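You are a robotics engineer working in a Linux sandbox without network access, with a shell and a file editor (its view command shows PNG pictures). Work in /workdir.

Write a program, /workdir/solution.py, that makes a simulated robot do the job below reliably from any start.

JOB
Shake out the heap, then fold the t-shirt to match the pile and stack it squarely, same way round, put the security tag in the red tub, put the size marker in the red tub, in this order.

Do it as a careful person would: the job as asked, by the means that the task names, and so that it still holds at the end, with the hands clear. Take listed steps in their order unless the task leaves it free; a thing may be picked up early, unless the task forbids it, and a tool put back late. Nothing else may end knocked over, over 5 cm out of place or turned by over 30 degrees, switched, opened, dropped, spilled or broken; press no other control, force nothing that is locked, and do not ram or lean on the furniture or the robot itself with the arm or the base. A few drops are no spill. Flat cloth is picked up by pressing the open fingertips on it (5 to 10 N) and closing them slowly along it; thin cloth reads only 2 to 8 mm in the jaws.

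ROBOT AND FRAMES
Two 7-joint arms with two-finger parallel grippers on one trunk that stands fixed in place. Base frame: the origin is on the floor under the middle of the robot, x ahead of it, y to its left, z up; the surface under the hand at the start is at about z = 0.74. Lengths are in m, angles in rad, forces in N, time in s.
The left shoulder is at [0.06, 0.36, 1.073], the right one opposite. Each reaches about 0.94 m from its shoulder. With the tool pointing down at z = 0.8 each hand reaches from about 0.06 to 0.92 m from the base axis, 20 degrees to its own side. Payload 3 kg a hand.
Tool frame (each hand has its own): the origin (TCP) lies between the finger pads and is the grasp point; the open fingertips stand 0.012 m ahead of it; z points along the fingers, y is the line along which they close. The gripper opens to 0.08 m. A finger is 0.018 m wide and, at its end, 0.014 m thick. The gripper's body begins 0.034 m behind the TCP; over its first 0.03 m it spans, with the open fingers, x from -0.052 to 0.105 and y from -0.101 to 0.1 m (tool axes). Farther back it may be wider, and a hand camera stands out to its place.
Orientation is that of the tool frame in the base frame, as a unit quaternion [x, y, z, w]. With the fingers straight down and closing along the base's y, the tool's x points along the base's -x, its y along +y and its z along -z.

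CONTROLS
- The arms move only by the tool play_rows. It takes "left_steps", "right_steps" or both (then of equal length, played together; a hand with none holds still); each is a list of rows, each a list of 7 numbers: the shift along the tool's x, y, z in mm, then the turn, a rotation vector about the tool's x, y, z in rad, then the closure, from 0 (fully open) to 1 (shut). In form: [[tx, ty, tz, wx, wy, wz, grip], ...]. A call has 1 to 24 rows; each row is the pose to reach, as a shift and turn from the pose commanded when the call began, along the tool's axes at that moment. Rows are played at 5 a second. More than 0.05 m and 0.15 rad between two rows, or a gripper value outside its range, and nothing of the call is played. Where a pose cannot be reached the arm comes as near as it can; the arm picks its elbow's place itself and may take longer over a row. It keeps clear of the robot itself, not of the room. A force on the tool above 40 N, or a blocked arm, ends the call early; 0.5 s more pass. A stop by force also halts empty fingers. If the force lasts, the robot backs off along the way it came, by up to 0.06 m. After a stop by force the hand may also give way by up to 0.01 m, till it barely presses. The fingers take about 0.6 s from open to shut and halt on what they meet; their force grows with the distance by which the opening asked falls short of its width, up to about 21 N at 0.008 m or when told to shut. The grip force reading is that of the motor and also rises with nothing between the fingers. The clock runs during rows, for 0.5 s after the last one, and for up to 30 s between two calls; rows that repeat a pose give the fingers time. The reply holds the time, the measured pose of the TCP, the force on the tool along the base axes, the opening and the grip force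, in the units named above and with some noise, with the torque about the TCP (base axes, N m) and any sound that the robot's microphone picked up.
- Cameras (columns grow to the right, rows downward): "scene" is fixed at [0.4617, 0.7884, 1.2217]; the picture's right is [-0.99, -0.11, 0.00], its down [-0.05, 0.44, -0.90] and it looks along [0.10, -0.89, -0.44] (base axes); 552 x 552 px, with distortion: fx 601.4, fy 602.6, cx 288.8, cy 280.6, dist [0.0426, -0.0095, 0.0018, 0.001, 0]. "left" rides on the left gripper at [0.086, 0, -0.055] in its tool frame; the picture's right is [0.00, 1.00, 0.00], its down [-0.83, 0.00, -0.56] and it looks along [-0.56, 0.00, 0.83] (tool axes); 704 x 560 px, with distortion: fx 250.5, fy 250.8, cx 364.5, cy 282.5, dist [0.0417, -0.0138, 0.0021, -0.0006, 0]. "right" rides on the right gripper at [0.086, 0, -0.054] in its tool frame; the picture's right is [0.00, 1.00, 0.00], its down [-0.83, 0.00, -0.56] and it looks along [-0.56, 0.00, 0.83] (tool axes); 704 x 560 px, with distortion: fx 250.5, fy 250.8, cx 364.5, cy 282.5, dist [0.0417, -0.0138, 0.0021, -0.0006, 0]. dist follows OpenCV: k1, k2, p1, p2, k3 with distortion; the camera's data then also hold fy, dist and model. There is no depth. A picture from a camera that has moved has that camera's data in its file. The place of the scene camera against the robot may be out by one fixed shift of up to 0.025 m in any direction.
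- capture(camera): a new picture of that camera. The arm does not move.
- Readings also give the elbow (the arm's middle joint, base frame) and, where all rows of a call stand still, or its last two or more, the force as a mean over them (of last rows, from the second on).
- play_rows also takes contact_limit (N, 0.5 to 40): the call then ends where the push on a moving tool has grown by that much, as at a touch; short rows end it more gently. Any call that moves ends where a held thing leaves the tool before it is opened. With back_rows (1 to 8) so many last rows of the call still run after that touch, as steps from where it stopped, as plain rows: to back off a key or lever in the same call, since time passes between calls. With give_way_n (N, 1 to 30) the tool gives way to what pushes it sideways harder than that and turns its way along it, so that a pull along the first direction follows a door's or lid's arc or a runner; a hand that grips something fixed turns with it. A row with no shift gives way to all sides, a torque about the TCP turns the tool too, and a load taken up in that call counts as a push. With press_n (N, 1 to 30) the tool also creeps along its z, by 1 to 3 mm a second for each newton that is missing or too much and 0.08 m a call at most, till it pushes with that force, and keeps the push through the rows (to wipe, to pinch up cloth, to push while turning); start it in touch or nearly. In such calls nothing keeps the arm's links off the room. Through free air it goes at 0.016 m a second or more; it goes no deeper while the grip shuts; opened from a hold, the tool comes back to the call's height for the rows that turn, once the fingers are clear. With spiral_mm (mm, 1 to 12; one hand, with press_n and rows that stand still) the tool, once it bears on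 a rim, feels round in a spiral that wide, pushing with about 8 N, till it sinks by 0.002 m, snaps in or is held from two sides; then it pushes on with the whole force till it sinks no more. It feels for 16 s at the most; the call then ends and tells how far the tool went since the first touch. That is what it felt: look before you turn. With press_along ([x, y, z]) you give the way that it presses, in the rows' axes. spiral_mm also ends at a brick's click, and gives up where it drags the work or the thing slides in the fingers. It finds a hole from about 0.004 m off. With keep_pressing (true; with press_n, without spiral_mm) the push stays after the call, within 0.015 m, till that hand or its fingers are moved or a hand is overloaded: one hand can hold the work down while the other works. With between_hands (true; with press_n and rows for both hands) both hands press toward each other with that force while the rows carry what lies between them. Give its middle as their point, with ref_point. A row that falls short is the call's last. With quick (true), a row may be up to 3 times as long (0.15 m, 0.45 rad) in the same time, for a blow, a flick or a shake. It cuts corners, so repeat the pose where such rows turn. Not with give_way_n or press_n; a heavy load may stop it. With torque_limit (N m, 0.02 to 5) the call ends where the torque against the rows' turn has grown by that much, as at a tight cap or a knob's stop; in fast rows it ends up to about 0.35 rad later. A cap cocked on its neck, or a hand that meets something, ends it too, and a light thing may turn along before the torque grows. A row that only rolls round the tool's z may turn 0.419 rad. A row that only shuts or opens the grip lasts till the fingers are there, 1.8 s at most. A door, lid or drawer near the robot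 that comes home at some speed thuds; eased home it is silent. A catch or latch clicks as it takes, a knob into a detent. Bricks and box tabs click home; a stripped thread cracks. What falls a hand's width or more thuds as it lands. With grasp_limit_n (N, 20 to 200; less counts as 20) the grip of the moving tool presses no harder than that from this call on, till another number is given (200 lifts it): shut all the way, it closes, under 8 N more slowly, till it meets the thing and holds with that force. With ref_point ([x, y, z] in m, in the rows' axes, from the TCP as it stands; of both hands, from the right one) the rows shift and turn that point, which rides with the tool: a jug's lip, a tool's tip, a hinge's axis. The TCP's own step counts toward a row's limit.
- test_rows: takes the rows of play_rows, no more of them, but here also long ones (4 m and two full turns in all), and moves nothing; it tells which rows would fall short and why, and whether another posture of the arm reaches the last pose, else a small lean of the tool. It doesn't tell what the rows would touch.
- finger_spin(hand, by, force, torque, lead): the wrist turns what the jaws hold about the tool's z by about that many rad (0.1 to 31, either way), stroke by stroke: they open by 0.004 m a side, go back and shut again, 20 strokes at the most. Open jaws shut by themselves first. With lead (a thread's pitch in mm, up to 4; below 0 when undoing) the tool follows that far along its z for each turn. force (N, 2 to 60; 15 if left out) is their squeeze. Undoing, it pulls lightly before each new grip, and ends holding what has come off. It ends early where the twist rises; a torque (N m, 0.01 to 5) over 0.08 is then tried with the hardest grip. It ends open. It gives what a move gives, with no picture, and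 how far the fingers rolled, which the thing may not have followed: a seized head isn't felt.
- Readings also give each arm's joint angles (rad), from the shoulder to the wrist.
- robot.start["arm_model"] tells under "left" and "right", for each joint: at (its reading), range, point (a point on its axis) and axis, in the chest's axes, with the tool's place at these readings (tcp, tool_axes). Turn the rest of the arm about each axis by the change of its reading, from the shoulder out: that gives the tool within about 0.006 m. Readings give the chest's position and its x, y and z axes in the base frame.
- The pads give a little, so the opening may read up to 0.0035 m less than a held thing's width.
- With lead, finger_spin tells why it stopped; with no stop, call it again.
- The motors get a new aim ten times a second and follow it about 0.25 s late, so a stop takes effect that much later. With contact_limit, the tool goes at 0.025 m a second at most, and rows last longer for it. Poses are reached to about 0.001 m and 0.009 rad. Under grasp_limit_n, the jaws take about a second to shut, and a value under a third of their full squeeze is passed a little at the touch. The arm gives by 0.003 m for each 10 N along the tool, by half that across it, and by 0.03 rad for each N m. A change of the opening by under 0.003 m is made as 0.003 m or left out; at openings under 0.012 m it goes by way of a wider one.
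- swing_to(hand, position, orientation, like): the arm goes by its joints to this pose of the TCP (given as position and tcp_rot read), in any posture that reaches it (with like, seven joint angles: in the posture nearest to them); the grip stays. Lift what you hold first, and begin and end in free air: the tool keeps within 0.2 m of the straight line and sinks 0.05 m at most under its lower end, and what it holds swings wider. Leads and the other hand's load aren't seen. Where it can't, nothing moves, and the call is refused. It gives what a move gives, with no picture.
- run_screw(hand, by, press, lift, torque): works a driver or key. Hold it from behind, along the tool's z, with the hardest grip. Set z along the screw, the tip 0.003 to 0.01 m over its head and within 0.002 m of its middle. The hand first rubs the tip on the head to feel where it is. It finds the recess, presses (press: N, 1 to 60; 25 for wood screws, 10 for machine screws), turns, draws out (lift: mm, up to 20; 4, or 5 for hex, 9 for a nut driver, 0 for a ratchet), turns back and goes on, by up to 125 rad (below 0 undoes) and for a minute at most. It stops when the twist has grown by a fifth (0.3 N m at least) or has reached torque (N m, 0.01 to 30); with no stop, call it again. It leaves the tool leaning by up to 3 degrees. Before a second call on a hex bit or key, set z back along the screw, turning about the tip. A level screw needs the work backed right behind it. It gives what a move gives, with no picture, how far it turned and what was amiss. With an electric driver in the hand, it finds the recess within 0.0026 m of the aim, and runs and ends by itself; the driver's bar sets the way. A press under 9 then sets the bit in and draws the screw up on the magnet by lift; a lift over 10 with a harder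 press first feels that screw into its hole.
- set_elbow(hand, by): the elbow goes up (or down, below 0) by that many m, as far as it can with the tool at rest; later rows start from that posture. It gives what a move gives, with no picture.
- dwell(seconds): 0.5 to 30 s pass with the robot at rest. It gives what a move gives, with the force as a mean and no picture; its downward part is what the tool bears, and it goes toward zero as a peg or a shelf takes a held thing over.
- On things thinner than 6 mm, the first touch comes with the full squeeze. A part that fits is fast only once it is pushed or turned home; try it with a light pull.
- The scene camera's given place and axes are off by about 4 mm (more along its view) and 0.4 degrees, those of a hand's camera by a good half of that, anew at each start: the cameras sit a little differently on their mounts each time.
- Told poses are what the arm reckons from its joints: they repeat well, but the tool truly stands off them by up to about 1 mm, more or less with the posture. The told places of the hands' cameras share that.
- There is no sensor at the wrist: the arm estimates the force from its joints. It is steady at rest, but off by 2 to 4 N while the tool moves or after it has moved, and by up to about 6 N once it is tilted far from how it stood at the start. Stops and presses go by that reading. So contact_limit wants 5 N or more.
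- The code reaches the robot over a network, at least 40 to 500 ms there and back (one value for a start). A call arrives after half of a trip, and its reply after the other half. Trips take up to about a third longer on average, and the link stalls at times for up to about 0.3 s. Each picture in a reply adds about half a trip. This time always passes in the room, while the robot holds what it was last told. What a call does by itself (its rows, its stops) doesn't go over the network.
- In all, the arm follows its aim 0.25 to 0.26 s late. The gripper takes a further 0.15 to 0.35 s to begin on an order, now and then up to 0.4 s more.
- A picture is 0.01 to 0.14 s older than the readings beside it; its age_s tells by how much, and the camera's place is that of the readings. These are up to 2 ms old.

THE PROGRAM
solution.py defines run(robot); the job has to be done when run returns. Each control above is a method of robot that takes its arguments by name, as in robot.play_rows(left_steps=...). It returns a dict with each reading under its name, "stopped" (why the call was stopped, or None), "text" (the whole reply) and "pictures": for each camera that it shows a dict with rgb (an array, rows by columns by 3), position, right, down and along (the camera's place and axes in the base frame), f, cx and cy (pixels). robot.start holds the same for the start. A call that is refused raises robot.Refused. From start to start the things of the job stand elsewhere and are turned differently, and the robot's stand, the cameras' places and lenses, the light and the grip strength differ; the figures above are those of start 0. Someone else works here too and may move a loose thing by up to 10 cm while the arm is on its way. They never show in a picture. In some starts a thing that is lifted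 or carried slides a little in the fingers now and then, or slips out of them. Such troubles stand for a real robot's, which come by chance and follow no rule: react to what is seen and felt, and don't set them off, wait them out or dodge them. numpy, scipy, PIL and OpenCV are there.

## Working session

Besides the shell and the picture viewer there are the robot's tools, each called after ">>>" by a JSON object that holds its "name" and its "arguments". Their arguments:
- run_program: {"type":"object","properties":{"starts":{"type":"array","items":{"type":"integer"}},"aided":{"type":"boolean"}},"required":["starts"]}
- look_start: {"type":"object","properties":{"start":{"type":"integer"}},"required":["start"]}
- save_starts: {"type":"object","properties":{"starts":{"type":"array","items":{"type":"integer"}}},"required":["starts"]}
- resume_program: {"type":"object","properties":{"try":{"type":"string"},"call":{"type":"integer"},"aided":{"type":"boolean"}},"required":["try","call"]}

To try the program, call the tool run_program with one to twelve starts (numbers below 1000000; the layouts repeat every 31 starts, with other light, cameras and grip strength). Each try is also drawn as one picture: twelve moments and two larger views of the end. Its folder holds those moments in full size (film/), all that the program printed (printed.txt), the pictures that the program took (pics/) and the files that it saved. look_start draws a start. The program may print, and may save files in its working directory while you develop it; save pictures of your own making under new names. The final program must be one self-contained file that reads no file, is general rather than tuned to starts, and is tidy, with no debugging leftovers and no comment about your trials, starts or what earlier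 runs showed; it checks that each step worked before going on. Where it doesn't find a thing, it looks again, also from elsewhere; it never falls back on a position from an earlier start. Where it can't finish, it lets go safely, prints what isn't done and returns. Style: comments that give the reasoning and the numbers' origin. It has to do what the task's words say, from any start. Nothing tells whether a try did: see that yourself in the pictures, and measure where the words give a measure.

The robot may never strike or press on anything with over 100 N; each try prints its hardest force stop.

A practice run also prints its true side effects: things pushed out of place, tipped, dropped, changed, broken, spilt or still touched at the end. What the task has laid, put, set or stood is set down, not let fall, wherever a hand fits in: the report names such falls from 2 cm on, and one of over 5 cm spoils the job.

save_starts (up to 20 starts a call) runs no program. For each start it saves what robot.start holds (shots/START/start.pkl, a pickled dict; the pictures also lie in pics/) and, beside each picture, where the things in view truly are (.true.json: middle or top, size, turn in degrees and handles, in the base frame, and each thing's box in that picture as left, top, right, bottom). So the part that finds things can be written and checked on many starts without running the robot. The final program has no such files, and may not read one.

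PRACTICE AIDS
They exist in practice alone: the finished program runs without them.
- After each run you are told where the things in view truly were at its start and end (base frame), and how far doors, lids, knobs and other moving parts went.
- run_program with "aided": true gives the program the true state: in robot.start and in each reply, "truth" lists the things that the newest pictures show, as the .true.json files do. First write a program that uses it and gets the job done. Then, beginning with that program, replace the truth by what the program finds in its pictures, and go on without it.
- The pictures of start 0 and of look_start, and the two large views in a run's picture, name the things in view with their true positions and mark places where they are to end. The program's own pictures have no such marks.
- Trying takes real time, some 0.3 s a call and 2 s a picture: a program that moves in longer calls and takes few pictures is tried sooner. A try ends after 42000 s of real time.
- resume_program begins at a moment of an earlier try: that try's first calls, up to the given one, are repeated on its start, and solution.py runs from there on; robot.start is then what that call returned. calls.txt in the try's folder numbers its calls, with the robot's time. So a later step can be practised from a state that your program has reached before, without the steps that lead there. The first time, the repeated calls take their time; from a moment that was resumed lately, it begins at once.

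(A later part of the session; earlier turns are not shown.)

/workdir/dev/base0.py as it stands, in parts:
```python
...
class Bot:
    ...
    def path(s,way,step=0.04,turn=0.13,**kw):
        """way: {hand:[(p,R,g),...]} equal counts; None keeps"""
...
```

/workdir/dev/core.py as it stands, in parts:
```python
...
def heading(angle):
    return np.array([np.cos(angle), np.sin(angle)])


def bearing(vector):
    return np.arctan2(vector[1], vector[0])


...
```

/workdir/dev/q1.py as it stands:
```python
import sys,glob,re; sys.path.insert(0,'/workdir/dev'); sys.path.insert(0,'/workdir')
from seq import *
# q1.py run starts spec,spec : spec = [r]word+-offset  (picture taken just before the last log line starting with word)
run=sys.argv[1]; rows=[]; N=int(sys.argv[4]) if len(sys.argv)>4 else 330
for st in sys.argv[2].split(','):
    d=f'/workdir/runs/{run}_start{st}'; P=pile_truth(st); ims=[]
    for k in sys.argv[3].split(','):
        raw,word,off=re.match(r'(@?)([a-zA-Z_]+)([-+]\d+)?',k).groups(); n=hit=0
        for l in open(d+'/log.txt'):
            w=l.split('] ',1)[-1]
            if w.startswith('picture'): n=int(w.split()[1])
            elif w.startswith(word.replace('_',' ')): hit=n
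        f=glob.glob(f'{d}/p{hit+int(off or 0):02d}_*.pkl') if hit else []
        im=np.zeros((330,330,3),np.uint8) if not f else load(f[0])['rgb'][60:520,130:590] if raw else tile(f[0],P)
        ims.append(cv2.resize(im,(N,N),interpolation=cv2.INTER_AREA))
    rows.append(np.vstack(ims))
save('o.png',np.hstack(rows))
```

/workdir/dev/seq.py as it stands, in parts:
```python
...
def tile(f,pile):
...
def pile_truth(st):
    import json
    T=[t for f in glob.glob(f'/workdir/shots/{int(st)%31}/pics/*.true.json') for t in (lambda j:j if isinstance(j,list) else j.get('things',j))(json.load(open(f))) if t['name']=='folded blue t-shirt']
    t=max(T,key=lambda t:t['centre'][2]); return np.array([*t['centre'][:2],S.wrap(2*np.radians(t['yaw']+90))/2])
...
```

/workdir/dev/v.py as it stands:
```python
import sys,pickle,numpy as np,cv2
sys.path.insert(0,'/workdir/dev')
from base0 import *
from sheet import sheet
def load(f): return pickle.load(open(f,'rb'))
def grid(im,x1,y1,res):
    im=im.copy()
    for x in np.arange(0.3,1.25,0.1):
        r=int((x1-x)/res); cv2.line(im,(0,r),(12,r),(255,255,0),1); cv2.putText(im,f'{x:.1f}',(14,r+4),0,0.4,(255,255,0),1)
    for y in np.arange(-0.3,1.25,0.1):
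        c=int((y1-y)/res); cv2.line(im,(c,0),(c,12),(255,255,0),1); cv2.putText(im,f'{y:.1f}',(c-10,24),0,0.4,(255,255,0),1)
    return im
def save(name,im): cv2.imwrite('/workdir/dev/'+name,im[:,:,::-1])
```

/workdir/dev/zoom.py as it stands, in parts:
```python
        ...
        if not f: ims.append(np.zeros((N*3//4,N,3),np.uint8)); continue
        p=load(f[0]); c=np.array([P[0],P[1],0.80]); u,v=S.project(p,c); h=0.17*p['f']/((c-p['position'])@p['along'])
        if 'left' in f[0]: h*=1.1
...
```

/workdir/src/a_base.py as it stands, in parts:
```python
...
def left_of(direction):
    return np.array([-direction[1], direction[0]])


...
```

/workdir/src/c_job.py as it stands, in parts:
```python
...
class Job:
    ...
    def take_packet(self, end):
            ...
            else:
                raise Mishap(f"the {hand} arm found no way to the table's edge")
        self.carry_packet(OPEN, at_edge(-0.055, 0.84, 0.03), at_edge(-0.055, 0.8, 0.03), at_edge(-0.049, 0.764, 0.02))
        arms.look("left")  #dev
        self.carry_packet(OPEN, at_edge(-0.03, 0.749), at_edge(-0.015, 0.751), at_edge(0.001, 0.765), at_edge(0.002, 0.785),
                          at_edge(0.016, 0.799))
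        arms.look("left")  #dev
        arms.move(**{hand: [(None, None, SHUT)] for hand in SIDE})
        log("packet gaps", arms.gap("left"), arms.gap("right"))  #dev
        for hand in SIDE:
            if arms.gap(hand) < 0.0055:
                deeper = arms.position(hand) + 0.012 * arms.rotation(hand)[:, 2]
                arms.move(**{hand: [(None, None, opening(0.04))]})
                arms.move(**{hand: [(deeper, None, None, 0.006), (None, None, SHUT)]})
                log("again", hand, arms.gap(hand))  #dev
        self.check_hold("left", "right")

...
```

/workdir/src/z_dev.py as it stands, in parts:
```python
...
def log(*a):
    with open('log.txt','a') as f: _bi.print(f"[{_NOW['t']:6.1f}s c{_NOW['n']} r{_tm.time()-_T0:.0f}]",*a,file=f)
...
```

View /workdir/dev/o.png

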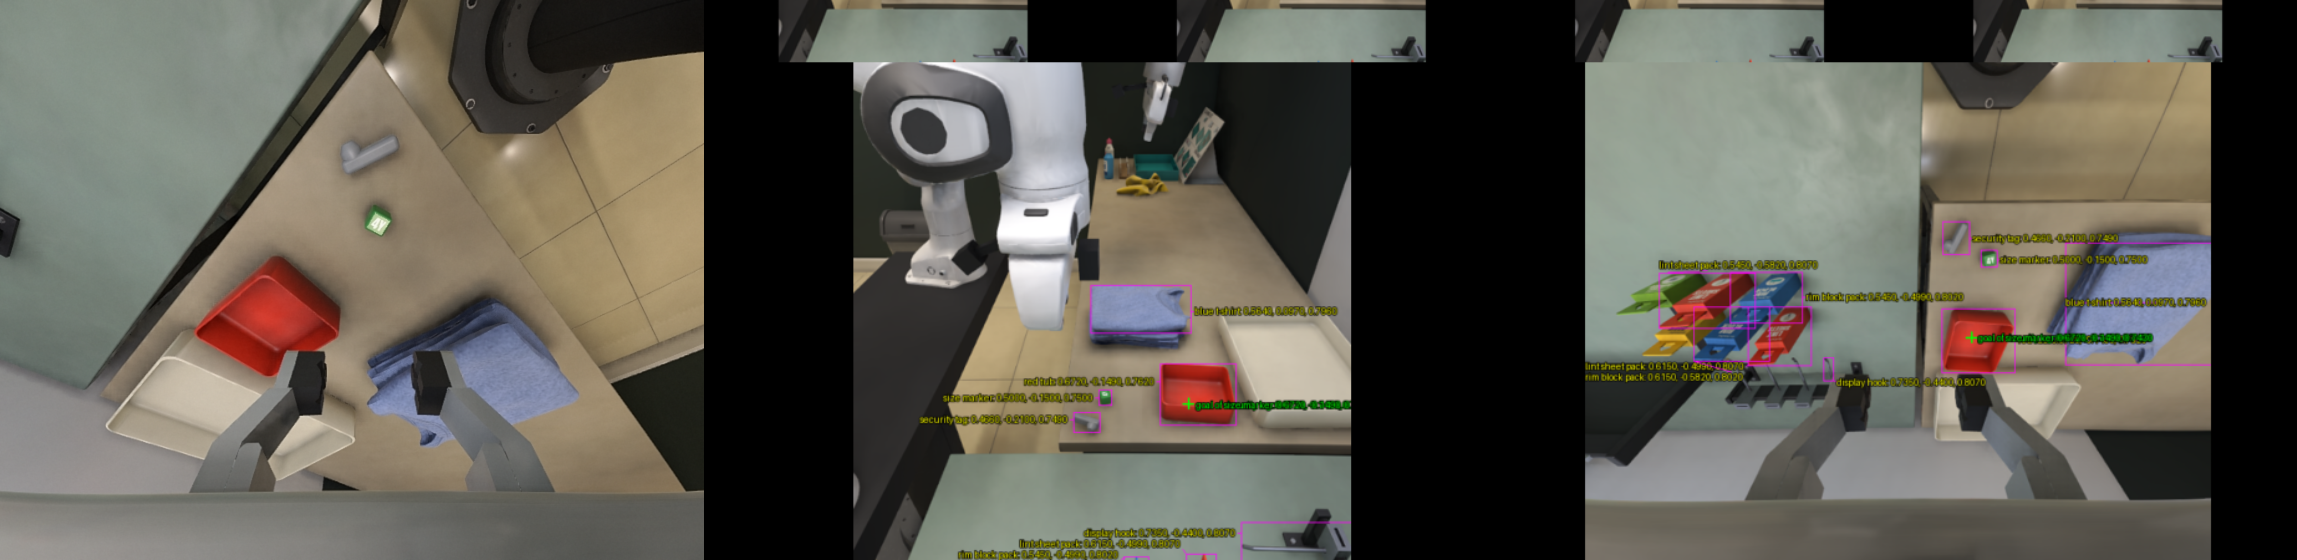

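```bash
cd /workdir && for d in runs/03[5-9]_* runs/04*; do grep -h -A1 "pick security" $d/log.txt 2>/dev/null | sed "s/^\[[^]]*\] //; s/pick security tag//" | tr '\n' ' ' | cut -c1-130 | sed "s/^/${d#runs/} /"; done | grep -v "^$"; python3 - <<'EOF'
import sys,glob; sys.path.insert(0,'/workdir/dev'); sys.path.insert(0,'/workdir')
from seq import *
p=load('/workdir/runs/046_start154/p42_right.pkl')
print([(t['name'],t.get('foot_top_z')) for t in p['truth']])
p=load('/workdir/runs/046_start154/p45_right.pkl')
a=cv2.resize(p['rgb'][110:200,320:420],None,fx=6,fy=6,interpolation=cv2.INTER_CUBIC); b=cv2.resize(p['rgb'][340:430,270:470],None,fx=6,fy=6,interpolation=cv2.INTER_CUBIC)
save('o.png',np.hstack([a,np.clip(b*1.8,0,255).astype(np.uint8)]))
EOF
```

```text
035_start13  [ 0.597 -0.21 ] ([0.596, -0.206, 0.749], -172.0) room -0.021 yaw 1.57 0 0.07 gap 0.0501 
035_start22  [ 0.486 -0.075] ([0.481, -0.073, 0.749], -60.0) room 0.006 yaw 1.78 0 0.044 gap 0.0172 
035_start23  [ 0.534 -0.301] ([0.529, -0.294, 0.749], -143.0) room 0.006 yaw 0.33 0 0.045 gap 0.0113 
035_start25  [ 0.478 -0.035] ([0.478, -0.032, 0.749], 176.0) room -0.005 yaw 1.5 0 0.07 gap 0.0494 
035_start27  [ 0.521 -0.096] ([0.518, -0.095, 0.749], -92.0) room 0.006 yaw 1.54 0 0.043 gap 0.0114 
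035_start4  [ 0.519 -0.006] ([0.517, -0.007, 0.751], -64.0) room -0.029 yaw 2.05 0.25 0.039 gap 0.0173 
036_start0  [ 0.487 -0.126] ([0.487, -0.124, 0.749], 162.0) room 0.001 yaw 2.8 0 0.043 gap 0.0116 
036_start14  [ 0.484 -0.202] ([0.482, -0.199, 0.749], 93.0) room -0.009 yaw 1.57 0 0.039 gap 0.0112 
036_start2  [ 0.468 -0.223] ([0.466, -0.219, 0.751], -52.0) room 0.006 yaw 2.24 0 0.039 gap 0.0172 
036_start26  [ 0.522 -0.116] ([0.52, -0.115, 0.749], 163.0) room -0.006 yaw 1.25 0 0.07 gap 0.0496 
036_start7  [ 0.463 -0.206] ([0.465, -0.202, 0.749], -98.0) room 0.006 yaw 6.14 0 0.07 gap 0.0492 
041_start67  [ 0.494 -0.197] ([0.492, -0.201, 0.749], 15.0) room 0.006 yaw 3.14 0 0.043 gap 0.0211 
041_start68  [ 0.551 -0.163] ([0.549, -0.163, 0.749], -23.0) room 0.006 yaw 2.68 0 0.043 gap 0.0211 
041_start71  [ 0.511 -0.034] ([0.509, -0.034, 0.749], 153.0) room 0.006 yaw 2.68 0 0.044 gap 0.0113 
041_start74  [ 0.479 -0.128] ([0.481, -0.128, 0.749], -18.0) room 0.008 yaw -0.32 0 0.044 gap 0.0116 
041_start89  [ 0.515 -0.096] ([0.518, -0.095, 0.749], -92.0) room 0.006 yaw 1.52 0 0.044 gap 0.0211 
041_start90  [ 0.518 -0.167] ([0.517, -0.165, 0.749], -152.0) room 0.011 yaw 0.18 0 0.044 gap 0.0162 
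041_start92  [ 0.468 -0.2  ] ([0.465, -0.202, 0.749], -20.0) room 0.006 yaw 2.74 0 0.044 gap 0.021 
042_start103  [ 0.525 -0.098] ([0.521, -0.098, 0.749], -72.0) room 0.002 yaw 1.57 0 0.044 gap 0.0164 
042_start106  [ 0.595 -0.21 ] ([0.596, -0.206, 0.749], -172.0) room -0.009 yaw 1.57 0 0.069 gap 0.0503 
042_start110  [ 0.449 -0.064] ([0.453, -0.065, 0.749], 74.0) room 0.009 yaw 1.25 0 0.043 gap 0.0115 
042_start115  [ 0.488 -0.073] ([0.481, -0.073, 0.749], -60.0) room 0.006 yaw 1.78 0 0.045 gap 0.0178 
042_start116  [ 0.535 -0.298] ([0.529, -0.294, 0.749], -143.0) room 0.006 yaw 0.32 0 0.045 gap 0.0112 
042_start118  [ 0.477 -0.033] ([0.478, -0.032, 0.749], 176.0) room 0.002 yaw 1.48 0 0.071 gap 0.0495 
042_start96  [ 0.533 -0.045] ([0.533, -0.047, 0.749], 75.0) room -0.002 yaw 1.29 0 0.043 gap 0.021 
046_start147  [ 0.532 -0.298] ([0.529, -0.294, 0.749], -143.0) room 0.006 yaw 0.34 0 0.044 gap 0.0163 
046_start152  [ 0.518 -0.173] ([0.517, -0.164, 0.749], -152.0) room 0.012 yaw 0.2 0 0.044 gap 0.018 
046_start154  [ 0.463 -0.204] ([0.465, -0.202, 0.749], -20.0) room 0.007 yaw -0.37 0 0.044 STOP stopped in row 4 (right hand): the force on the
046_start156  [ 0.483 -0.105] ([0.482, -0.1, 0.749], -159.0) room 0.006 yaw 1.63 0 0.069 gap 0.0502 
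046_start157  [ 0.469 -0.22 ] ([0.466, -0.219, 0.751], -52.0) room 0.006 yaw 2.23 0 0.039 gap 0.017 
046_start159  [ 0.518 -0.012] ([0.517, -0.007, 0.751], -64.0) room -0.021 yaw 2.03 0.2 0.04 gap 0.0172 
046_start174  [ 0.462 -0.077] ([0.46, -0.074, 0.749], -141.0) room 0.005 yaw 0.67 0.2 0.044 gap 0.0112 
[('blue t-shirt', None), ('security tag', [0.74, 0.758]), ('red tub', None), ('size marker', [0.74, 0.76]), ('folded blue t-shirt', [0.761, 0.782]), ('folded blue t-shirt', [0.738, 0.762]), ('red tub', [0.74, 0.785]), ('clothes basket', [0.74, 0.79])]
```

View /workdir/dev/o.png

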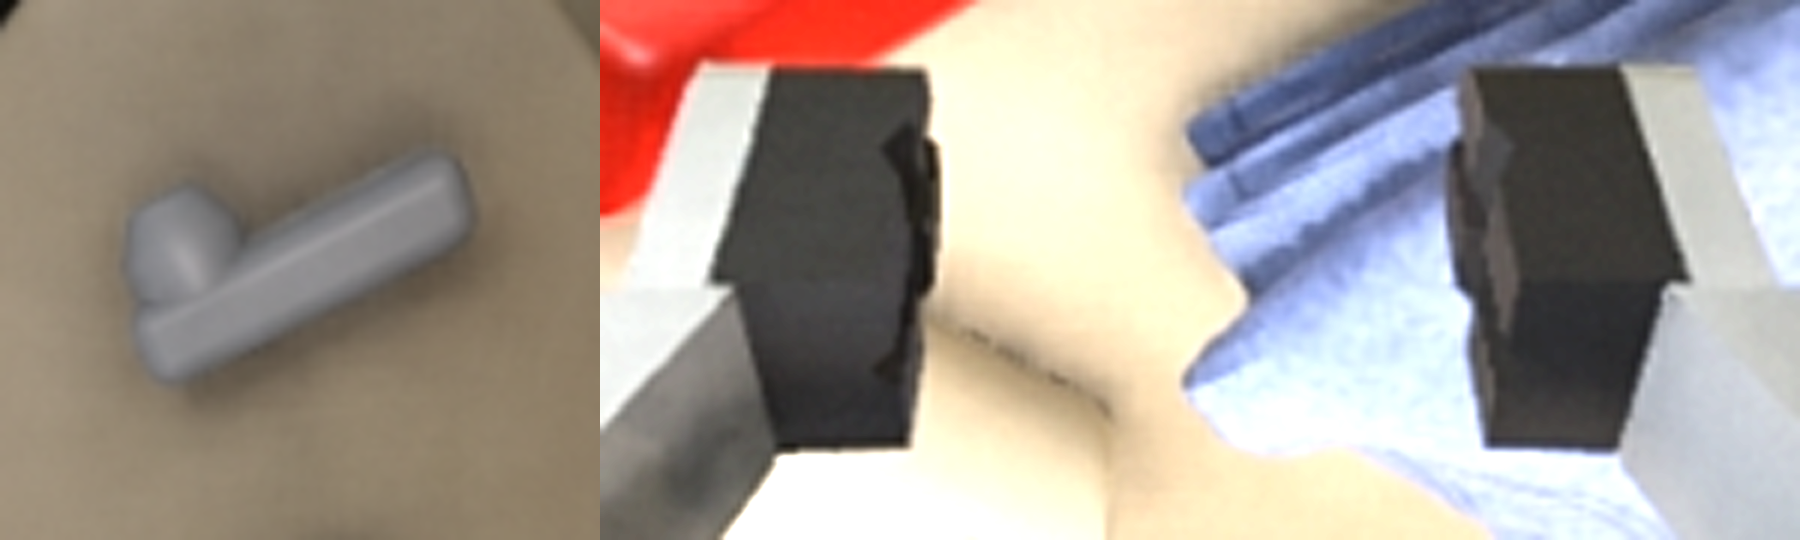

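```bash
cd /workdir && python3 dev/q1.py 046 150,156,168,149,151,152 "fit,packet_gaps-2,@packet_gaps" 310; cp dev/o.png /tmp/a.png; sed -i 's/c=np.array(\[P\[0\],P\[1\],0.80\])/c=np.array([P[0]-0.12,P[1],0.9] if word=="hang" else [P[0],P[1],0.80])/' dev/zoom.py; python3 dev/zoom.py 046 150,156,168,149,151,152 hang,laid 310; python3 -c "
import cv2,numpy as np
cv2.imwrite('dev/o.png',np.vstack([cv2.imread('/tmp/a.png'),cv2.imread('dev/o.png')]))"; for s in 147 149 150 151 152 154 156 157 158 159 168 174; do grep -h "profile\|packet gaps\|again" runs/046_start$s/log.txt | sed 's/^\[[^]]*\] //; s/profile //; s/packet gaps/G/' | tr '\n' '|' | sed "s/^/$s /"; echo; done
```

```text
147 1 0.144 0.084 [85, 86, 87, 87]|-1 0.092 0.087 [81, 86, 87, 86]|G 0.0044 0.0051|again left 0.0063|again right 0.0055|1 0.145 0.084 [91, 94, 94, 93]|-1 0.095 0.083 [77, 81, 81, 80]|G 0.0099 0.0089|
149 1 0.157 0.084 [92, 94, 95, 95]|-1 0.1 0.082 [91, 92, 91, 88]|G 0.0051 0.0062|again left 0.0073|
150 1 0.16 0.084 [87, 91, 90, 88]|-1 0.096 0.085 [80, 85, 86, 86]|G 0.0065 0.0083|1 0.104 0.084 [82, 81, 82, 83]|-1 0.1 0.091 [106, 110, 111, 114]|G 0.004 0.0079|again left 0.0043|    self.shake_out_again()|  File "solution.py", line 1047, in shake_out_again|
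151 1 0.154 0.084 [98, 98, 96, 94]|-1 0.092 0.08 [91, 93, 93, 94]|G 0.0084 0.0073|
152 1 0.156 0.084 [87, 86, 87, 86]|-1 0.1 0.088 [105, 108, 109, 110]|G 0.0078 0.0045|again right 0.0078|
154 1 0.153 0.084 [94, 97, 99, 97]|-1 0.106 0.08 [75, 81, 80, 79]|G 0.0096 0.0067|
156 1 0.145 0.084 [92, 93, 94, 91]|-1 0.117 0.083 [110, 111, 113, 114]|G 0.0068 0.0084|1 0.111 0.084 [96, 94, 92, 92]|-1 0.108 0.083 [99, 100, 100, 99]|G 0.0064 0.0058|
157 1 0.156 0.084 [88, 89, 90, 88]|-1 0.101 0.085 [92, 94, 95, 95]|G 0.0075 0.0072|
158 1 0.157 0.084 [91, 93, 93, 93]|-1 0.101 0.084 [90, 92, 90, 91]|G 0.0063 0.0084|
159 1 0.155 0.084 [97, 99, 99, 97]|-1 0.101 0.08 [78, 80, 80, 80]|G 0.0067 0.008|1 0.156 0.084 [102, 102, 102, 100]|-1 0.102 0.078 [79, 83, 85, 85]|G 0.0032 0.008|again left 0.0044|
168 1 0.153 0.084 [89, 92, 93, 91]|-1 0.104 0.084 [90, 93, 94, 93]|G 0.0063 0.0084|
174 1 0.15 0.084 [95, 95, 94, 91]|-1 0.161 0.082 [88, 91, 91, 89]|G 0.008 0.005|again right 0.007|
```

View /workdir/dev/o.png

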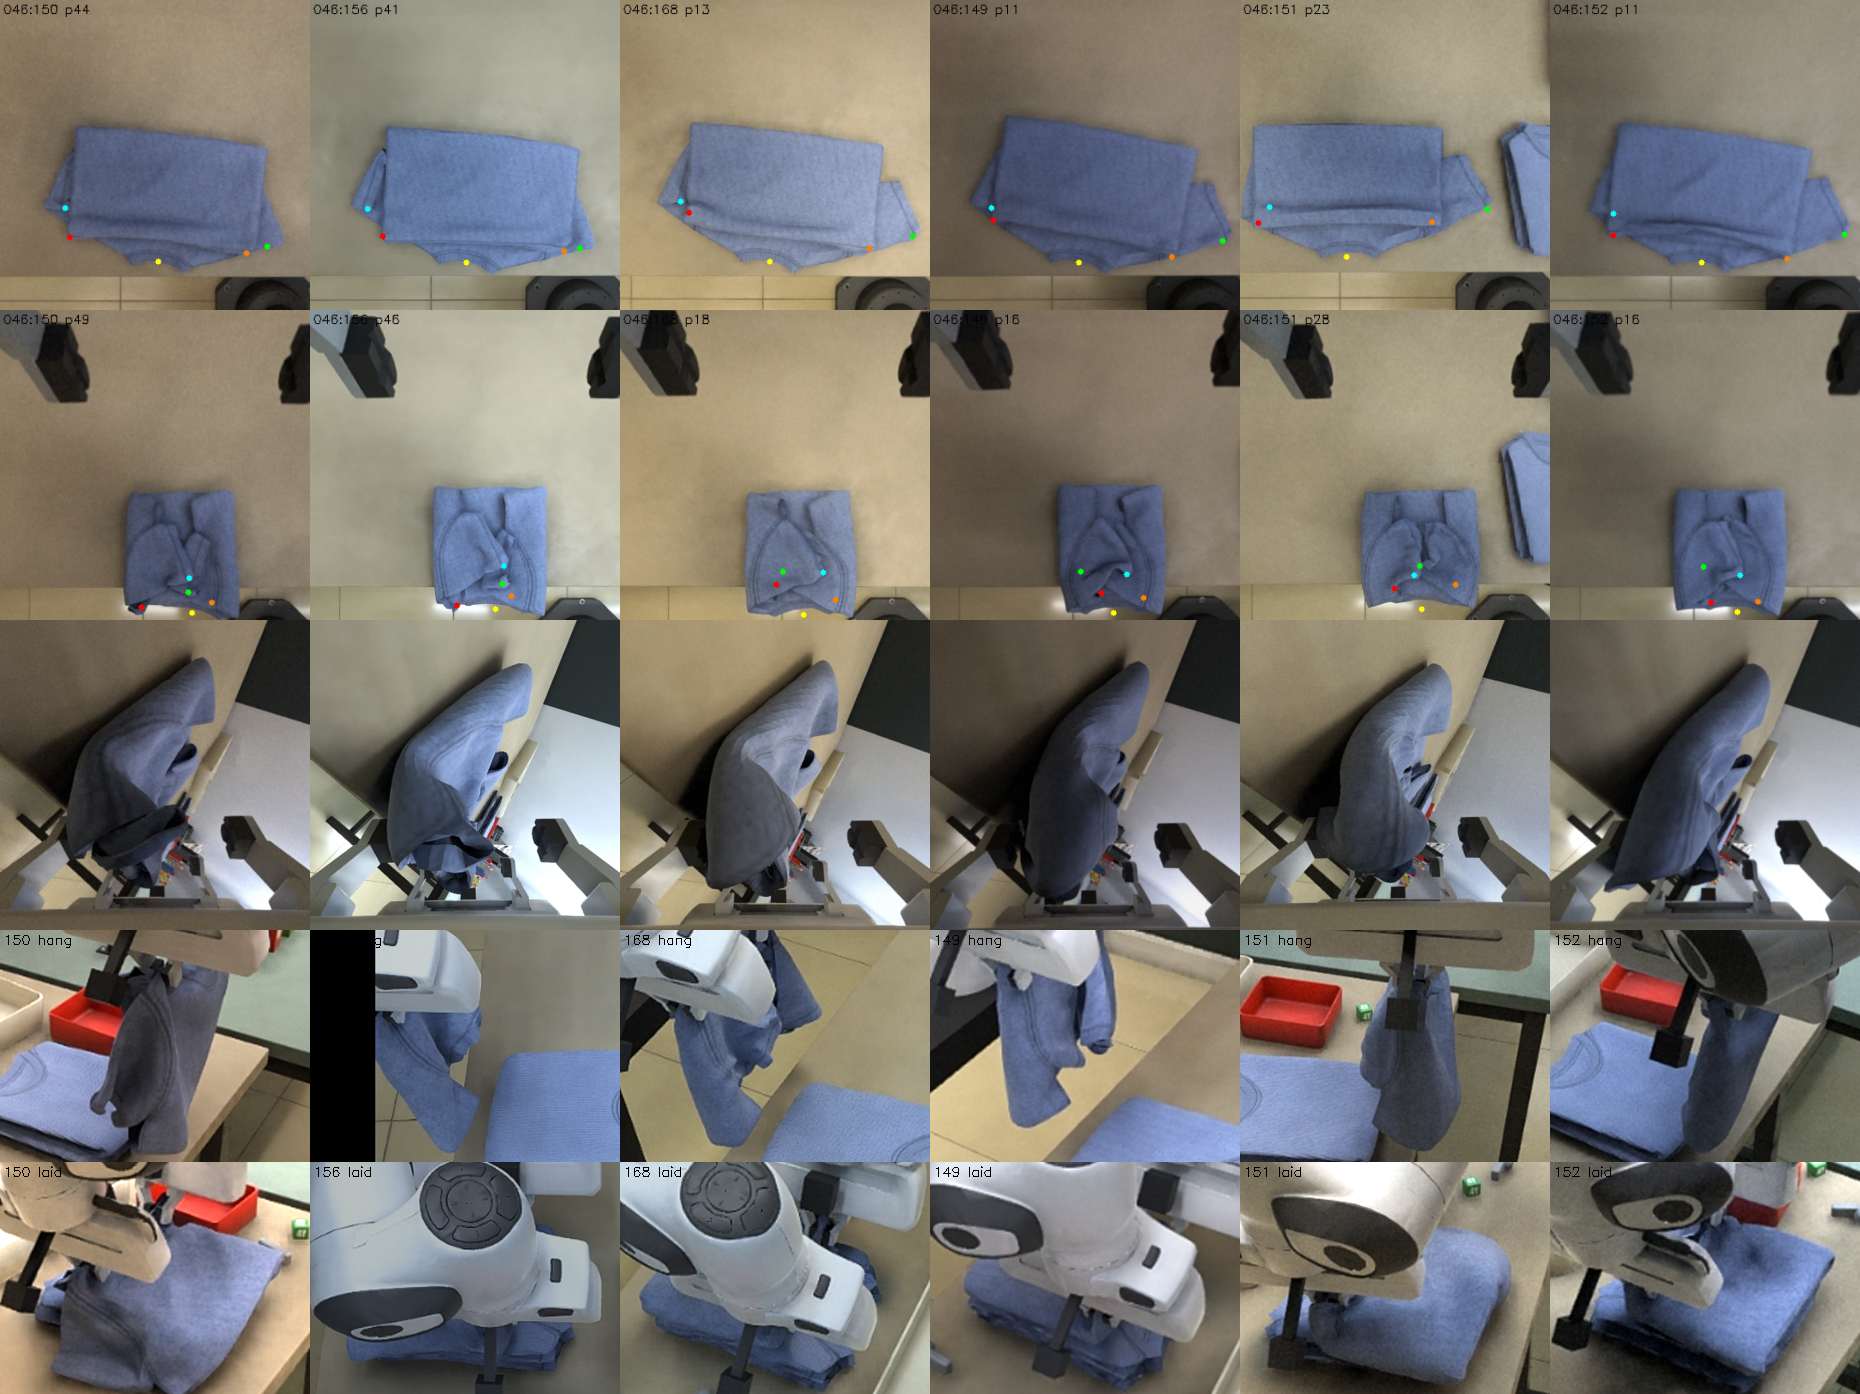

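```bash
cd /workdir && cat > dev/unf.py <<'EOF'
import sys,glob,re
# unf.py RUNS : compact unfolding history
for run in sys.argv[1].split(','):
  for d in sorted(glob.glob(f'/workdir/runs/{run}_start*'),key=lambda d:int(d.split('start')[1])):
    st=d.split('start')[1]
    if len(sys.argv)>2 and st not in sys.argv[2].split(','): continue
    out=[]; skip=False
    for l in open(d+'/log.txt'):
        m=re.match(r'\[ *([\d.]+)s c(\d+) r\d+\] (.*)',l)
        if not m: continue
        t,w=float(m.group(1)),m.group(3).split()
        if not w: continue
        if w[0]=='picture': n=w[1]
        elif w[0]=='pinch' and not skip: out.append(f"{w[1].upper()}{w[2].split('/')[0]}{w[3]}")
        elif w[0]=='handover': out.append('HO')
        elif w[0]=='taut': out.append(f"w{float(w[2])*100:.0f}")
        elif w[0]=='wide': out.append(f"[p{n} {w[2][2:]} {w[4][1:]},{w[5][1:]} m{w[7][2:]}]")
        elif w[0]=='blunt': out.append('blunt')
        elif w[0]=='hem': out.append('H')
        elif w[0]=='seams': up=float(w[1])>0.04; out.append(('UP' if up else 'DOWN')+f'@{t:.0f}'); skip=not up
        elif w[0] in('flaw','MISHAP'): out.append(f"<{' '.join(w[1:5])}@{t:.0f}>\n   "); skip=False
    print(f'{run}:{st}',' '.join(out).rstrip())
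EOF
python3 dev/unf.py 046; grep -h -B2 "\] seams" runs/046_start15[0-4]/log.txt | grep scene | cut -c1-70
```

```text
046:147 Ls2:1g4.2 HO Ls3:1g3.0 w42 [p7 102 .25,.24 m0] H Rh1:0g3.8 Lh0:1g3.8 DOWN@110 <the collar does not@241>
    Ls2:2g7.4 Ls2:1g3.2 Lh0:1g3.0 HO Ls2:0g4.0 w41 [p30 09 .25,.17 m067] blunt Ls3:1g2.7 HO Ls2:1g3.2 w41 [p33 102 .26,.23 m0] H Rh0:1g3.2 Lh1:2g3.6 UP@434 Ls2:3g3.6 HO Lh0:1g3.4 w42 [p39 069 .17,.05 m052] Ls3:1g2.7 w41 [p40 087 .23,.23 m003] H Rh1:2g4.2 Lh0:1g4.0 DOWN@561 <None@683>
046:149 Ls2:1g2.4 HO Ls3:1g3.0 w42 [p6 106 .26,.26 m0] H Rh1:1g3.0 Lh0:1g8.4 DOWN@116 <the shirt does not@245>
    Ls3:4g4.1 Lh1:0g3.5 Ls3:0g2.4 HO Lh1:3g3.0 w42 [p29 079 .14,.18 m063] Ls2:1g2.4 w42 [p30 051 .08,.18 m068] Lh1:3g3.5 Ls3:2g3.5 HO Lh1:1g3.0 w41 [p34 076 .17,.08 m062] Ls2:1g3.8 w38 [p35 08 .22,.23 m005] H Rh0:1g3.5 Lh1:1g3.5 UP@514 Ls2:1g2.7
046:150 Ls2:1g2.5 HO Ls3:1g2.9 w42 [p7 099 .25,.23 m001] H Rh1:1g3.2 Lh0:2g3.6 DOWN@112 <forced checked@239>
    Ls3:2g4.7 Ls2:0g2.5 Lh0:1g2.2 HO Ls2:0g2.9 w42 [p30 097 .26,.22 m07] blunt Ls3:1g2.5 HO Ls2:1g2.9 w41 [p33 099 .25,.22 m001] H Rh0:1g3.6 Lh1:2g3.2 UP@433 Ls2:3g3.2 HO Lh0:1g2.2 w42 [p39 097 .27,.21 m001] H Rh1:0g3.6 Lh0:2g3.2 DOWN@538 <the shirt does not@659>
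    Ls2:5g4.0 Ls2:1g2.9
046:151 Ls3:0g2.7 HO Lh1:3g3.0 w42 [p7 09 .22,.13 m043] Ls2:1g2.4 w41 [p8 083 .24,.23 m001] H H Rh0:2g3.5 Lh1:2g3.5 UP@156 Ls2:2g3.2 HO Lh0:1g2.7 w42 [p15 083 .22,.25 m06] Ls3:0g4.1 w42 [p16 085 .23,.23 m001] H H Rh1:1g2.7 Lh0:2g3.0 DOWN@307 <the shirt does not@448>
    Ls3:4g4.3 Lh0:2g3.2 Ls2:1g4.1
046:152 Ls2:1g2.4 HO Ls3:1g3.0 w42 [p6 11 .27,.26 m002] H Rh1:0g2.7 Lh0:1g3.0 DOWN@118 <None@259>
046:154 Ls2:3g3.4 HO Lh0:1g3.4 w35 [p6 041 .09,.09 m057] blunt Ln:4g3.6 HO Lh1:1g3.6 w28 [p9 065 .17,.23 m091] Lh0:1g2.4 w30 [p10 07 .18,.19 m124] Lh1:1g2.9 Ls3:1g2.4 HO Lh1:6g3.4 w40 [p14 087 .16,.21 m069] Ls2:1g2.9 w42 [p15 105 .26,.25 m0] H Rh0:2g3.1 Lh1:2g3.4 UP@300 Ls2:1g3.6 HO Lh0:1g3.6 w42 [p21 061 .11,.09 m013] Ls3:1g3.8 w38 [p22 109 .28,.27 m001] H Rh1:1g2.2 Lh0:2g3.1 DOWN@435 <None@548>
    <stopped in row 4@562>
046:156 Ls2:1g2.8 HO Ls3:1g2.2 w42 [p6 103 .25,.23 m0] H Rh1:0g3.2 Lh0:1g2.8 DOWN@121 <forced checked@249>
    Ls2:3g3.6 Lh1:0g2.8 Ls3:1g2.4 HO Ls2:0g3.6 w42 [p29 1 .26,.21 m001] H Rh0:1g3.2 Lh1:2g3.2 UP@396 Ls2:3g3.4 HO Lh0:1g2.6 w42 [p35 071 .17,.02 m111] Ls3:0g2.4 w42 [p36 099 .27,.21 m001] H Rh1:1g3.4 Lh0:2g3.2 DOWN@538 <None@666>
046:157 Ls3:0g3.5 HO Lh1:2g3.1 w42 [p7 108 .22,.23 m058] Ls2:1g2.4 w42 [p8 098 .25,.23 m0] H Rh0:1g3.1 Lh1:2g2.5 UP@147 Ls2:2g3.4 HO Lh0:1g3.5 w41 [p14 06 .11,.04 m026] Lh0:1g2.4 w41 [p15 061 .1,.06 m046] Lh0:2g2.9 Ls2:1g3.0 HO Lh0:1g3.9 w42 [p19 101 .23,.27 m059] Ls3:1g3.2 w42 [p20 103 .26,.25 m.0] H Rh1:2g2.7 Lh0:1g3.5 DOWN@414 <None@558>
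046:158 Ln:4g3.6 HO Lh0:1g1.8 w42 [p7 047 .14,.04 m05] Lh0:1g2.1 w42 [p8 046 .15,.04 m062] Lh0:4g3.6 Ls2:3g3.0 HO Lh0:2g3.6 w41 [p12 067 .21,.21 m037] Ls3:0g3.6 w39 [p13 061 .16,.22 m023] Lh0:1g2.7 Ls2:0g2.4 HO Lh0:1g2.7 w42 [p17 085 .23,.27 m057] Ls3:1g3.0 w42 [p18 102 .27,.27 m0] H Rh1:1g2.7 Lh0:1g3.0 DOWN@350 <forced checked@480>
    Ls3:1g4.2 Ls2:4g3.6 Ls3:1g2.4 Ls2:1g2.4
046:159 Ls2:1g2.7 HO Ls3:1g3.8 w42 [p7 103 .26,.24 m0] H Rh1:1g3.4 Lh0:1g8.2 DOWN@118 <forced packet@221>
    <swing_to was refused: it@228>
    Lh1:1g3.6 Ls3:0g2.3 HO Lh1:1g3.6 w42 [p28 084 .18,.22 m062] Ls2:1g2.5 w42 [p29 1 .25,.25 m001] H Rh0:1g3.8 Lh1:2g3.8 UP@382 Ls2:1g2.5 HO Ls3:1g3.2 w42 [p35 098 .25,.23 m003] H Rh1:1g3.8 Lh0:2g4.2 DOWN@487 <None@619>
046:168 Ls2:1g2.5 HO Lh0:1g2.9 w42 [p7 088 .19,.24 m052] Ls3:1g2.3 w39 [p8 101 .28,.29 m0] H Rh1:0g3.6 Lh0:1g3.4 DOWN@151 <the shirt does not@286>
    Ls2:2g4.2 Ls2:1g2.5 Ls3:0g2.3 HO Lh1:1g4.2 w41 [p31 075 .15,.2 m074] Ls2:1g2.9 w42 [p32 089 .22,.19 m.0] H Rh0:1g3.4 Lh1:1g3.2 UP@457 Ls2:1g3.8 HO Lh0:1g3.4 w42 [p38 063 .1,.08 m056] Lh0:1g3.8 w42 [p39 067 .11,.09 m074] Ls3:1g2.9 Lh1:2g2.7
046:174 Ls2:0g3.0 HO Lh0:1g2.4 w42 [p6 082 .17,.16 m06] Ls3:0g2.4 w42 [p7 09 .23,.22 m0] H Rh1:1g3.2 Lh0:1g3.2 DOWN@134 <None@263>
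[ 108.5s c51 r1106] picture 9 scene open 0.86 top 0.807
[ 430.1s c199 r4212] picture 35 scene open 0.84 top 0.81
[ 534.2s c245 r5649] picture 41 scene open 0.83 top 0.81
[ 152.3s c66 r1551] picture 11 scene open 0.85 top 0.806
[ 302.9s c127 r3126] picture 19 scene open 0.83 top 0.802
[ 114.0s c49 r1102] picture 8 scene open 0.86 top 0.805
[ 297.4s c136 r3306] picture 17 scene open 0.84 top 0.805
[ 431.4s c193 r5299] picture 24 scene open 0.85 top 0.809
```

```bash
cd /workdir && python3 - <<'EOF'
import sys,glob,re; sys.path.insert(0,'/workdir/dev'); sys.path.insert(0,'/workdir')
from seq import *
ims=[]
for d in sorted(glob.glob('/workdir/runs/046_start*')):
    st=d.split('start')[1]; P=pile_truth(st); a=S.heading(P[2]); b=S.left_of(a); out=''; first=True
    for l in open(d+'/log.txt'):
        w=l.split('] ',1)[-1].split()
        if not w: continue
        if w[0]=='picture' and w[1].isdigit(): n=int(w[1])
        elif w[0] in('laid','wiped','end') and w[1]!='=':
            t=[t for t in load(glob.glob(f'{d}/p{n:02d}_*.pkl')[0])['truth'] if t['name']=='blue t-shirt']
            if not t: continue
            t=t[0]; loc=lambda q:np.array([(np.array(q[:2])-P[:2])@a,(np.array(q[:2])-P[:2])@b])*1000
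            out+=f" {w[0]} c{loc(t['centre']).round()} n{loc(t['neck']).round()} t{t['top_z']*1000-782:.0f}"
            if w[0]=='end': print(st,out); out=''
        elif w[0]=='stack' and first and st in('147','150','156'):
            first=False; ims+=[tile(glob.glob(f'{d}/p{n-1:02d}_*.pkl')[0],P)]
            if st=='147': ims+=[cv2.resize(load(glob.glob(f'{d}/p{n:02d}_*.pkl')[0])['rgb'][0:330,200:530],(330,330))]
save('o.png',np.hstack(ims))
EOF
grep -n "MISHAP" -B1 runs/046_start159/log.txt | cut -c1-120; awk '$1>=100 && $1<=118' runs/046_start159/moves.txt | cut -c1-250 | sed 's/F \[[^]]*\] //g' | sed -n 5,14p
```

```text
147  laid c[-22.   8.] n[26. -6.] t66 wiped c[-21.   8.] n[73. 10.] t47 end c[-20.   8.] n[75. 15.] t43
147  laid c[-13.  -3.] n[28.  3.] t56 wiped c[-7. -3.] n[100.   1.] t42 end c[-6. -3.] n[102.   5.] t35
149  laid c[-9. 10.] n[32. -2.] t62 wiped c[ 4. 16.] n[118.  -1.] t30 end c[ 4. 16.] n[118.  -1.] t30
150  laid c[-25.  -7.] n[20. -4.] t58 wiped c[-21.  -6.] n[87.  4.] t35 end c[-21.  -6.] n[90.  3.] t33
150  laid c[-15.   6.] n[ 37. -20.] t52 wiped c[-12.   7.] n[ 94. -12.] t33 end c[-12.   7.] n[ 94. -12.] t33
151  laid c[-32.  15.] n[27. -7.] t48 wiped c[-25.  18.] n[99. -2.] t35 end c[-25.  18.] n[99. -2.] t35
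152  laid c[-12.  -4.] n[ 35. -24.] t68 wiped c[-7. -5.] n[ 99. -15.] t33 end c[-7. -5.] n[ 99. -15.] t33
154  laid c[-7.  6.] n[30. 15.] t69 wiped c[0. 7.] n[109.  17.] t35 end c[1. 7.] n[114.  18.] t35
156  laid c[-21.  -1.] n[ 37. -15.] t52 wiped c[-18.  -1.] n[ 97. -15.] t30 end c[-18.  -1.] n[ 97. -15.] t30
156  laid c[-9.  4.] n[ 43. -14.] t55 wiped c[-4.  4.] n[106.  -3.] t31 end c[-4.  4.] n[108.  -3.] t31
157  laid c[-20.   8.] n[28. -6.] t54 wiped c[-17.   9.] n[92. -0.] t35 end c[-17.   9.] n[92. -0.] t35
158  laid c[-14.  -0.] n[32.  2.] t66 wiped c[-10.  -1.] n[98.  1.] t36 end c[-9. -1.] n[101.   2.] t33
159  laid c[-20.  -1.] n[33. 13.] t70 wiped c[-17.  -0.] n[90. 15.] t35 end c[-17.  -0.] n[91. 15.] t35
168  laid c[-17.  13.] n[24. -4.] t56 wiped c[-3. 16.] n[ 93. -15.] t36 end c[-3. 16.] n[ 95. -12.] t31
174  laid c[-16.  -2.] n[34. -4.] t58 wiped c[-12.  -3.] n[95.  1.] t40 end c[-12.  -3.] n[95.  1.] t40
52-[ 221.0s c108 r1936] packet gaps 0.0067 0.008
53:[ 221.0s c108 r1936] MISHAP forced packet
54:[ 227.9s c111 r2076] MISHAP swing_to was refused: it found no way there; nothing moved
106 217.7 {} | l n11 [0.4378, 0.5246, 0.7991] gap 0.0796 q [-2.014, 1.175, 0.773, 2.707, -0.981, -0.311, -2.353] | r n11 [0.4388, 0.3924, 0.7997] gap 0.0798 q [1.56, 1.299, -0.693, 1.143, -0.822, 0.323, 0.511
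108 221.0 {} | l n1 [0.4377, 0.5248, 0.7992] gap 0.0067 q [-2.016, 1.178, 0.773, 2.707, -0.983, -0.309, -2.353] | r n1 [0.4384, 0.3927, 0.7994] gap 0.008 q [1.562, 1.299, -0.695, 1.141, -0.822, 0.323, 0.513]
109 222.2 {} | r n1 [0.4384, 0.3926, 0.7993] gap 0.0399 q [1.562, 1.299, -0.695, 1.141, -0.822, 0.323, 0.513]
110 224.6 {} | l n6 [0.4053, 0.5386, 0.9497] gap 0.0069 q [-2.646, 1.108, 1.412, 2.971, -0.616, 0.101, -2.435] | r n6 [0.4067, 0.3788, 0.949] gap 0.0399 q [1.698, 0.915, -0.714, 1.463, -0.873, 0.356, 0.393]
111 227.9 {'hand': 'right'} | r n0 [0.4495, -0.2803, 1.0499] gap 0.0399 q [0.227, -0.435, -0.024, 2.574, -0.012, 1.004, 0.213]
112 228.9 {} | r n1 [0.4497, -0.2801, 1.0499] gap 0.0399 q [0.229, -0.435, -0.024, 2.573, -0.012, 1.004, 0.213]
113 230.1 {} | l n4 [0.3763, 0.5509, 0.9687] gap 0.0069 q [-2.857, 1.175, 1.517, 3.004, -0.553, 0.276, -2.494] | r n4 [0.4493, -0.28, 1.0905] gap 0.0399 q [0.227, -0.476, -0.021, 2.501, -0.012, 1.119, 0.213]
114 231.1 {'hand': 'right'} | r n0 [0.4504, -0.2794, 1.0499] gap 0.0399 q [0.225, -0.431, -0.021, 2.571, -0.01, 1.004, 0.213]
115 238.7 {'hand': 'left'} | l n0 [0.5999, 0.4003, 1.1199] gap 0.0059 q [-0.105, 0.11, 0.04, 1.765, -0.023, 1.518, -0.065]
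116 240.2 {'quick': True} | l n4 [0.56, 0.2951, 1.2704] gap 0.0057 q [-0.007, -0.161, 0.12, 1.74, 0.023, 1.56, -0.48]
```

View /workdir/dev/o.png

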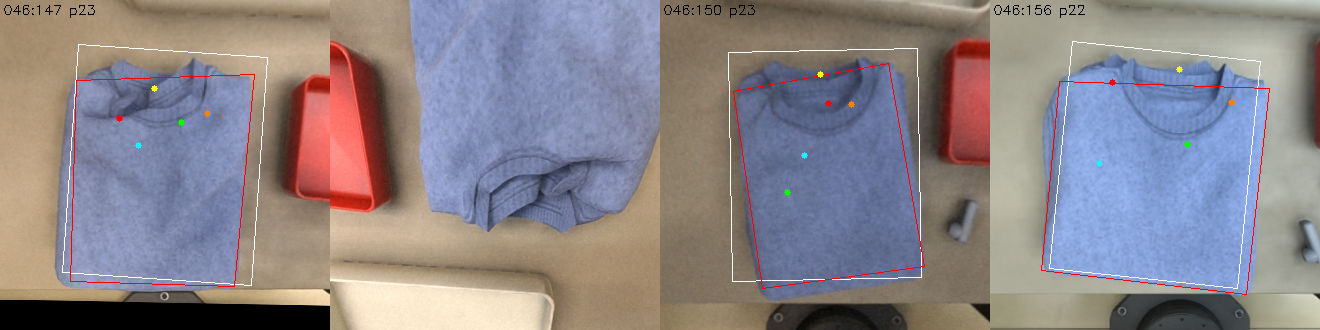

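```bash
cd /workdir && cat > dev/skew.py <<'EOF'
import sys,glob,re; sys.path.insert(0,'/workdir/dev'); sys.path.insert(0,'/workdir')
from seq import *
def ang(t):
    K=np.array(t['corners'])[:,:2]; o=np.argsort(K[:,0]); N=K[o[:2]]; F=K[o[2:]]; N=N[np.argsort(N[:,1])]; F=F[np.argsort(F[:,1])]
    return np.degrees([S.bearing((F-N).sum(0)),S.bearing(F[1]-F[0])-np.pi/2,S.bearing(N[1]-N[0])-np.pi/2]),F.mean(0),N.mean(0)
for run in sys.argv[1].split(','):
  for d in sorted(glob.glob(f'/workdir/runs/{run}_start*'),key=lambda d:int(d.split('start')[1])):
    st=d.split('start')[1]; P=pile_truth(st); out=''
    def T(n): return [t for t in load(glob.glob(f'{d}/p{n:02d}_*.pkl')[0])['truth'] if t['name']=='blue t-shirt'][0]
    for l in open(d+'/log.txt'):
        if not l.startswith('['): continue
        w=l.split('] ',1)[-1].split()
        if w[0]=='picture': n=int(w[1])
        elif w[0]=='pile': yaw=np.degrees(float(l.split(']')[2].split()[0]))
        elif w[0]=='packet' and w[1]!='gaps': sk=np.degrees(float(w[3])); n0=n
        elif w[0]=='packet':
            a,F0,_=ang(T(n0)); b,F1,_=ang(T(n)); out=f'{run}:{st} seen {sk:4.1f} true side/fold {a[0]:4.1f}/{a[1]:4.1f} scoop {b[0]:4.1f}/{b[1]:4.1f} push {(F1-F0)[0]*1000:.0f} g {float(w[2])*1000:.1f},{float(w[3])*1000:.1f}'
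        elif w[0]=='again': out+=' again-'+w[1][0]
        elif w[0] in('laid','end'):
            a,_,_=ang(T(n)); out+=f' | {w[0]} {a[0]-yaw:4.1f}/{a[2]-yaw:4.1f}'
            if w[0]=='end': print(out,f'pile seen {yaw:.1f} true {np.degrees(P[2]):.1f}')
EOF
python3 dev/skew.py 044,046
```

```text
044:125 seen -1.1 true side/fold  0.4/-1.1 scoop  0.2/-0.7 push 9 g 10.3,8.8 | laid  1.4/ 2.0 | end  2.8/ 2.4 pile seen -4.8 true -6.0
044:128 seen  1.1 true side/fold  2.2/-0.4 scoop  1.5/-1.5 push 11 g 8.4,6.4 | laid  0.5/ 4.0 | end  0.2/ 2.9 pile seen 2.5 true 2.0
044:129 seen  1.1 true side/fold  1.7/ 0.7 scoop  3.8/ 2.9 push 22 g 9.0,6.2 | laid -5.4/-1.9 | end -5.2/-1.7 pile seen -4.2 true -5.0
044:130 seen -1.1 true side/fold -0.3/-2.9 scoop -2.8/-2.5 push 7 g 8.5,7.6 | laid  2.7/ 1.7 | end  0.7/ 0.3 pile seen 0.0 true 1.0
044:133 seen  1.1 true side/fold  2.1/ 0.0 scoop -3.7/-3.1 push 3 g 11.1,8.1 | laid  0.6/-1.8 | end  0.8/-2.5 pile seen 6.9 true 6.0
044:135 seen  1.1 true side/fold  0.3/ 1.5 scoop  2.3/ 2.5 push 20 g 5.2,5.5 again-l | laid -2.5/ 3.4 | end -1.5/ 2.8 pile seen 8.1 true 8.0
044:136 seen  1.1 true side/fold  0.7/-0.3 scoop  4.7/ 2.8 push 17 g 10.2,8.8 | laid -2.8/ 0.3 | end -4.4/ 0.0 pile seen -0.0 true -1.0
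044:138 seen  1.1 true side/fold  0.7/ 0.0 scoop  3.1/ 1.8 push 29 g 7.9,7.6 | laid -0.7/-3.5 | end  1.2/-2.4 pile seen 5.0 true 5.0
044:142 seen  1.1 true side/fold -0.8/ 1.1 scoop -2.4/ 1.1 push 1 g 7.8,9.1 | laid  0.1/-0.6 | end  1.1/ 0.1 pile seen -4.8 true -6.0
044:143 seen  1.1 true side/fold -0.9/ 1.9 scoop -1.3/ 3.4 push 31 g 7.7,6.4 | laid -1.2/-11.6 | end -0.0/-8.9 pile seen 0.0 true 0.0
046:147 seen  1.1 true side/fold  0.3/-3.5 scoop -0.4/-1.6 push 14 g 4.4,5.1 again-l again-r | laid -2.3/-2.8 | end -0.5/ 1.3 pile seen -3.1 true -4.0
046:147 seen -1.1 true side/fold  0.0/-0.7 scoop -1.4/-0.7 push 10 g 9.9,8.9 | laid -0.5/ 0.5 | end  2.3/ 0.5 pile seen -3.0 true -4.0
046:149 seen  1.1 true side/fold  2.2/-0.4 scoop  1.8/ 0.0 push 9 g 5.1,6.2 again-l | laid -5.8/-3.0 | end -7.8/-7.5 pile seen 2.4 true 2.0
046:150 seen  0.0 true side/fold -0.1/-1.2 scoop  0.3/-0.8 push 10 g 6.5,8.3 | laid  4.5/ 3.8 | end  7.8/ 6.4 pile seen 1.3 true 1.0
046:150 seen  1.1 true side/fold -0.1/-1.7 scoop  2.5/ 1.3 push 12 g 4.0,7.9 again-l | laid  3.4/-4.3 | end  1.9/-4.1 pile seen 2.8 true 1.0
046:151 seen  1.1 true side/fold  0.6/ 0.6 scoop -2.2/ 0.9 push 10 g 8.4,7.3 | laid -2.0/-2.5 | end -2.2/-5.8 pile seen 8.1 true 8.0
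046:152 seen -1.1 true side/fold -0.4/-0.3 scoop  1.7/ 2.1 push 12 g 7.8,4.5 again-r | laid -0.9/ 1.3 | end -1.4/ 2.0 pile seen 3.7 true 3.0
046:154 seen  1.1 true side/fold  1.7/-1.2 scoop -2.9/-4.8 push 5 g 9.6,6.7 | laid  1.1/-1.6 | end  1.8/ 1.0 pile seen 1.3 true 2.0
046:156 seen  0.0 true side/fold -0.3/ 0.3 scoop -0.2/ 2.2 push 8 g 6.8,8.4 | laid  2.8/-2.2 | end -1.5/-2.2 pile seen -4.5 true -6.0
046:156 seen  1.1 true side/fold -1.0/-1.3 scoop  0.8/ 1.3 push 7 g 6.4,5.8 | laid -1.6/-1.1 | end -2.6/-1.6 pile seen -2.9 true -6.0
046:157 seen  1.1 true side/fold -0.8/-1.8 scoop -1.3/-0.4 push 11 g 7.5,7.2 | laid -0.7/ 0.1 | end  1.3/ 0.4 pile seen 2.5 true 2.0
046:158 seen  2.3 true side/fold  2.1/ 4.5 scoop  1.4/ 3.5 push 4 g 6.3,8.4 | laid  0.6/-1.4 | end  0.7/-1.4 pile seen 10.8 true 11.0
046:159 seen -1.1 true side/fold -0.7/-0.7 scoop -2.6/-1.1 push 8 g 3.2,8.0 again-l | laid  1.6/ 3.1 | end  2.5/ 3.1 pile seen 2.5 true 2.0
046:168 seen  2.3 true side/fold  1.4/ 0.3 scoop  1.3/ 2.8 push 10 g 6.3,8.4 | laid  0.1/-2.4 | end -6.4/-7.8 pile seen 6.1 true 6.0
046:174 seen -1.1 true side/fold -1.3/-0.4 scoop  1.7/ 2.2 push 19 g 8.0,5.0 again-r | laid  1.5/ 1.0 | end  0.4/ 1.3 pile seen 0.0 true 0.0
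```

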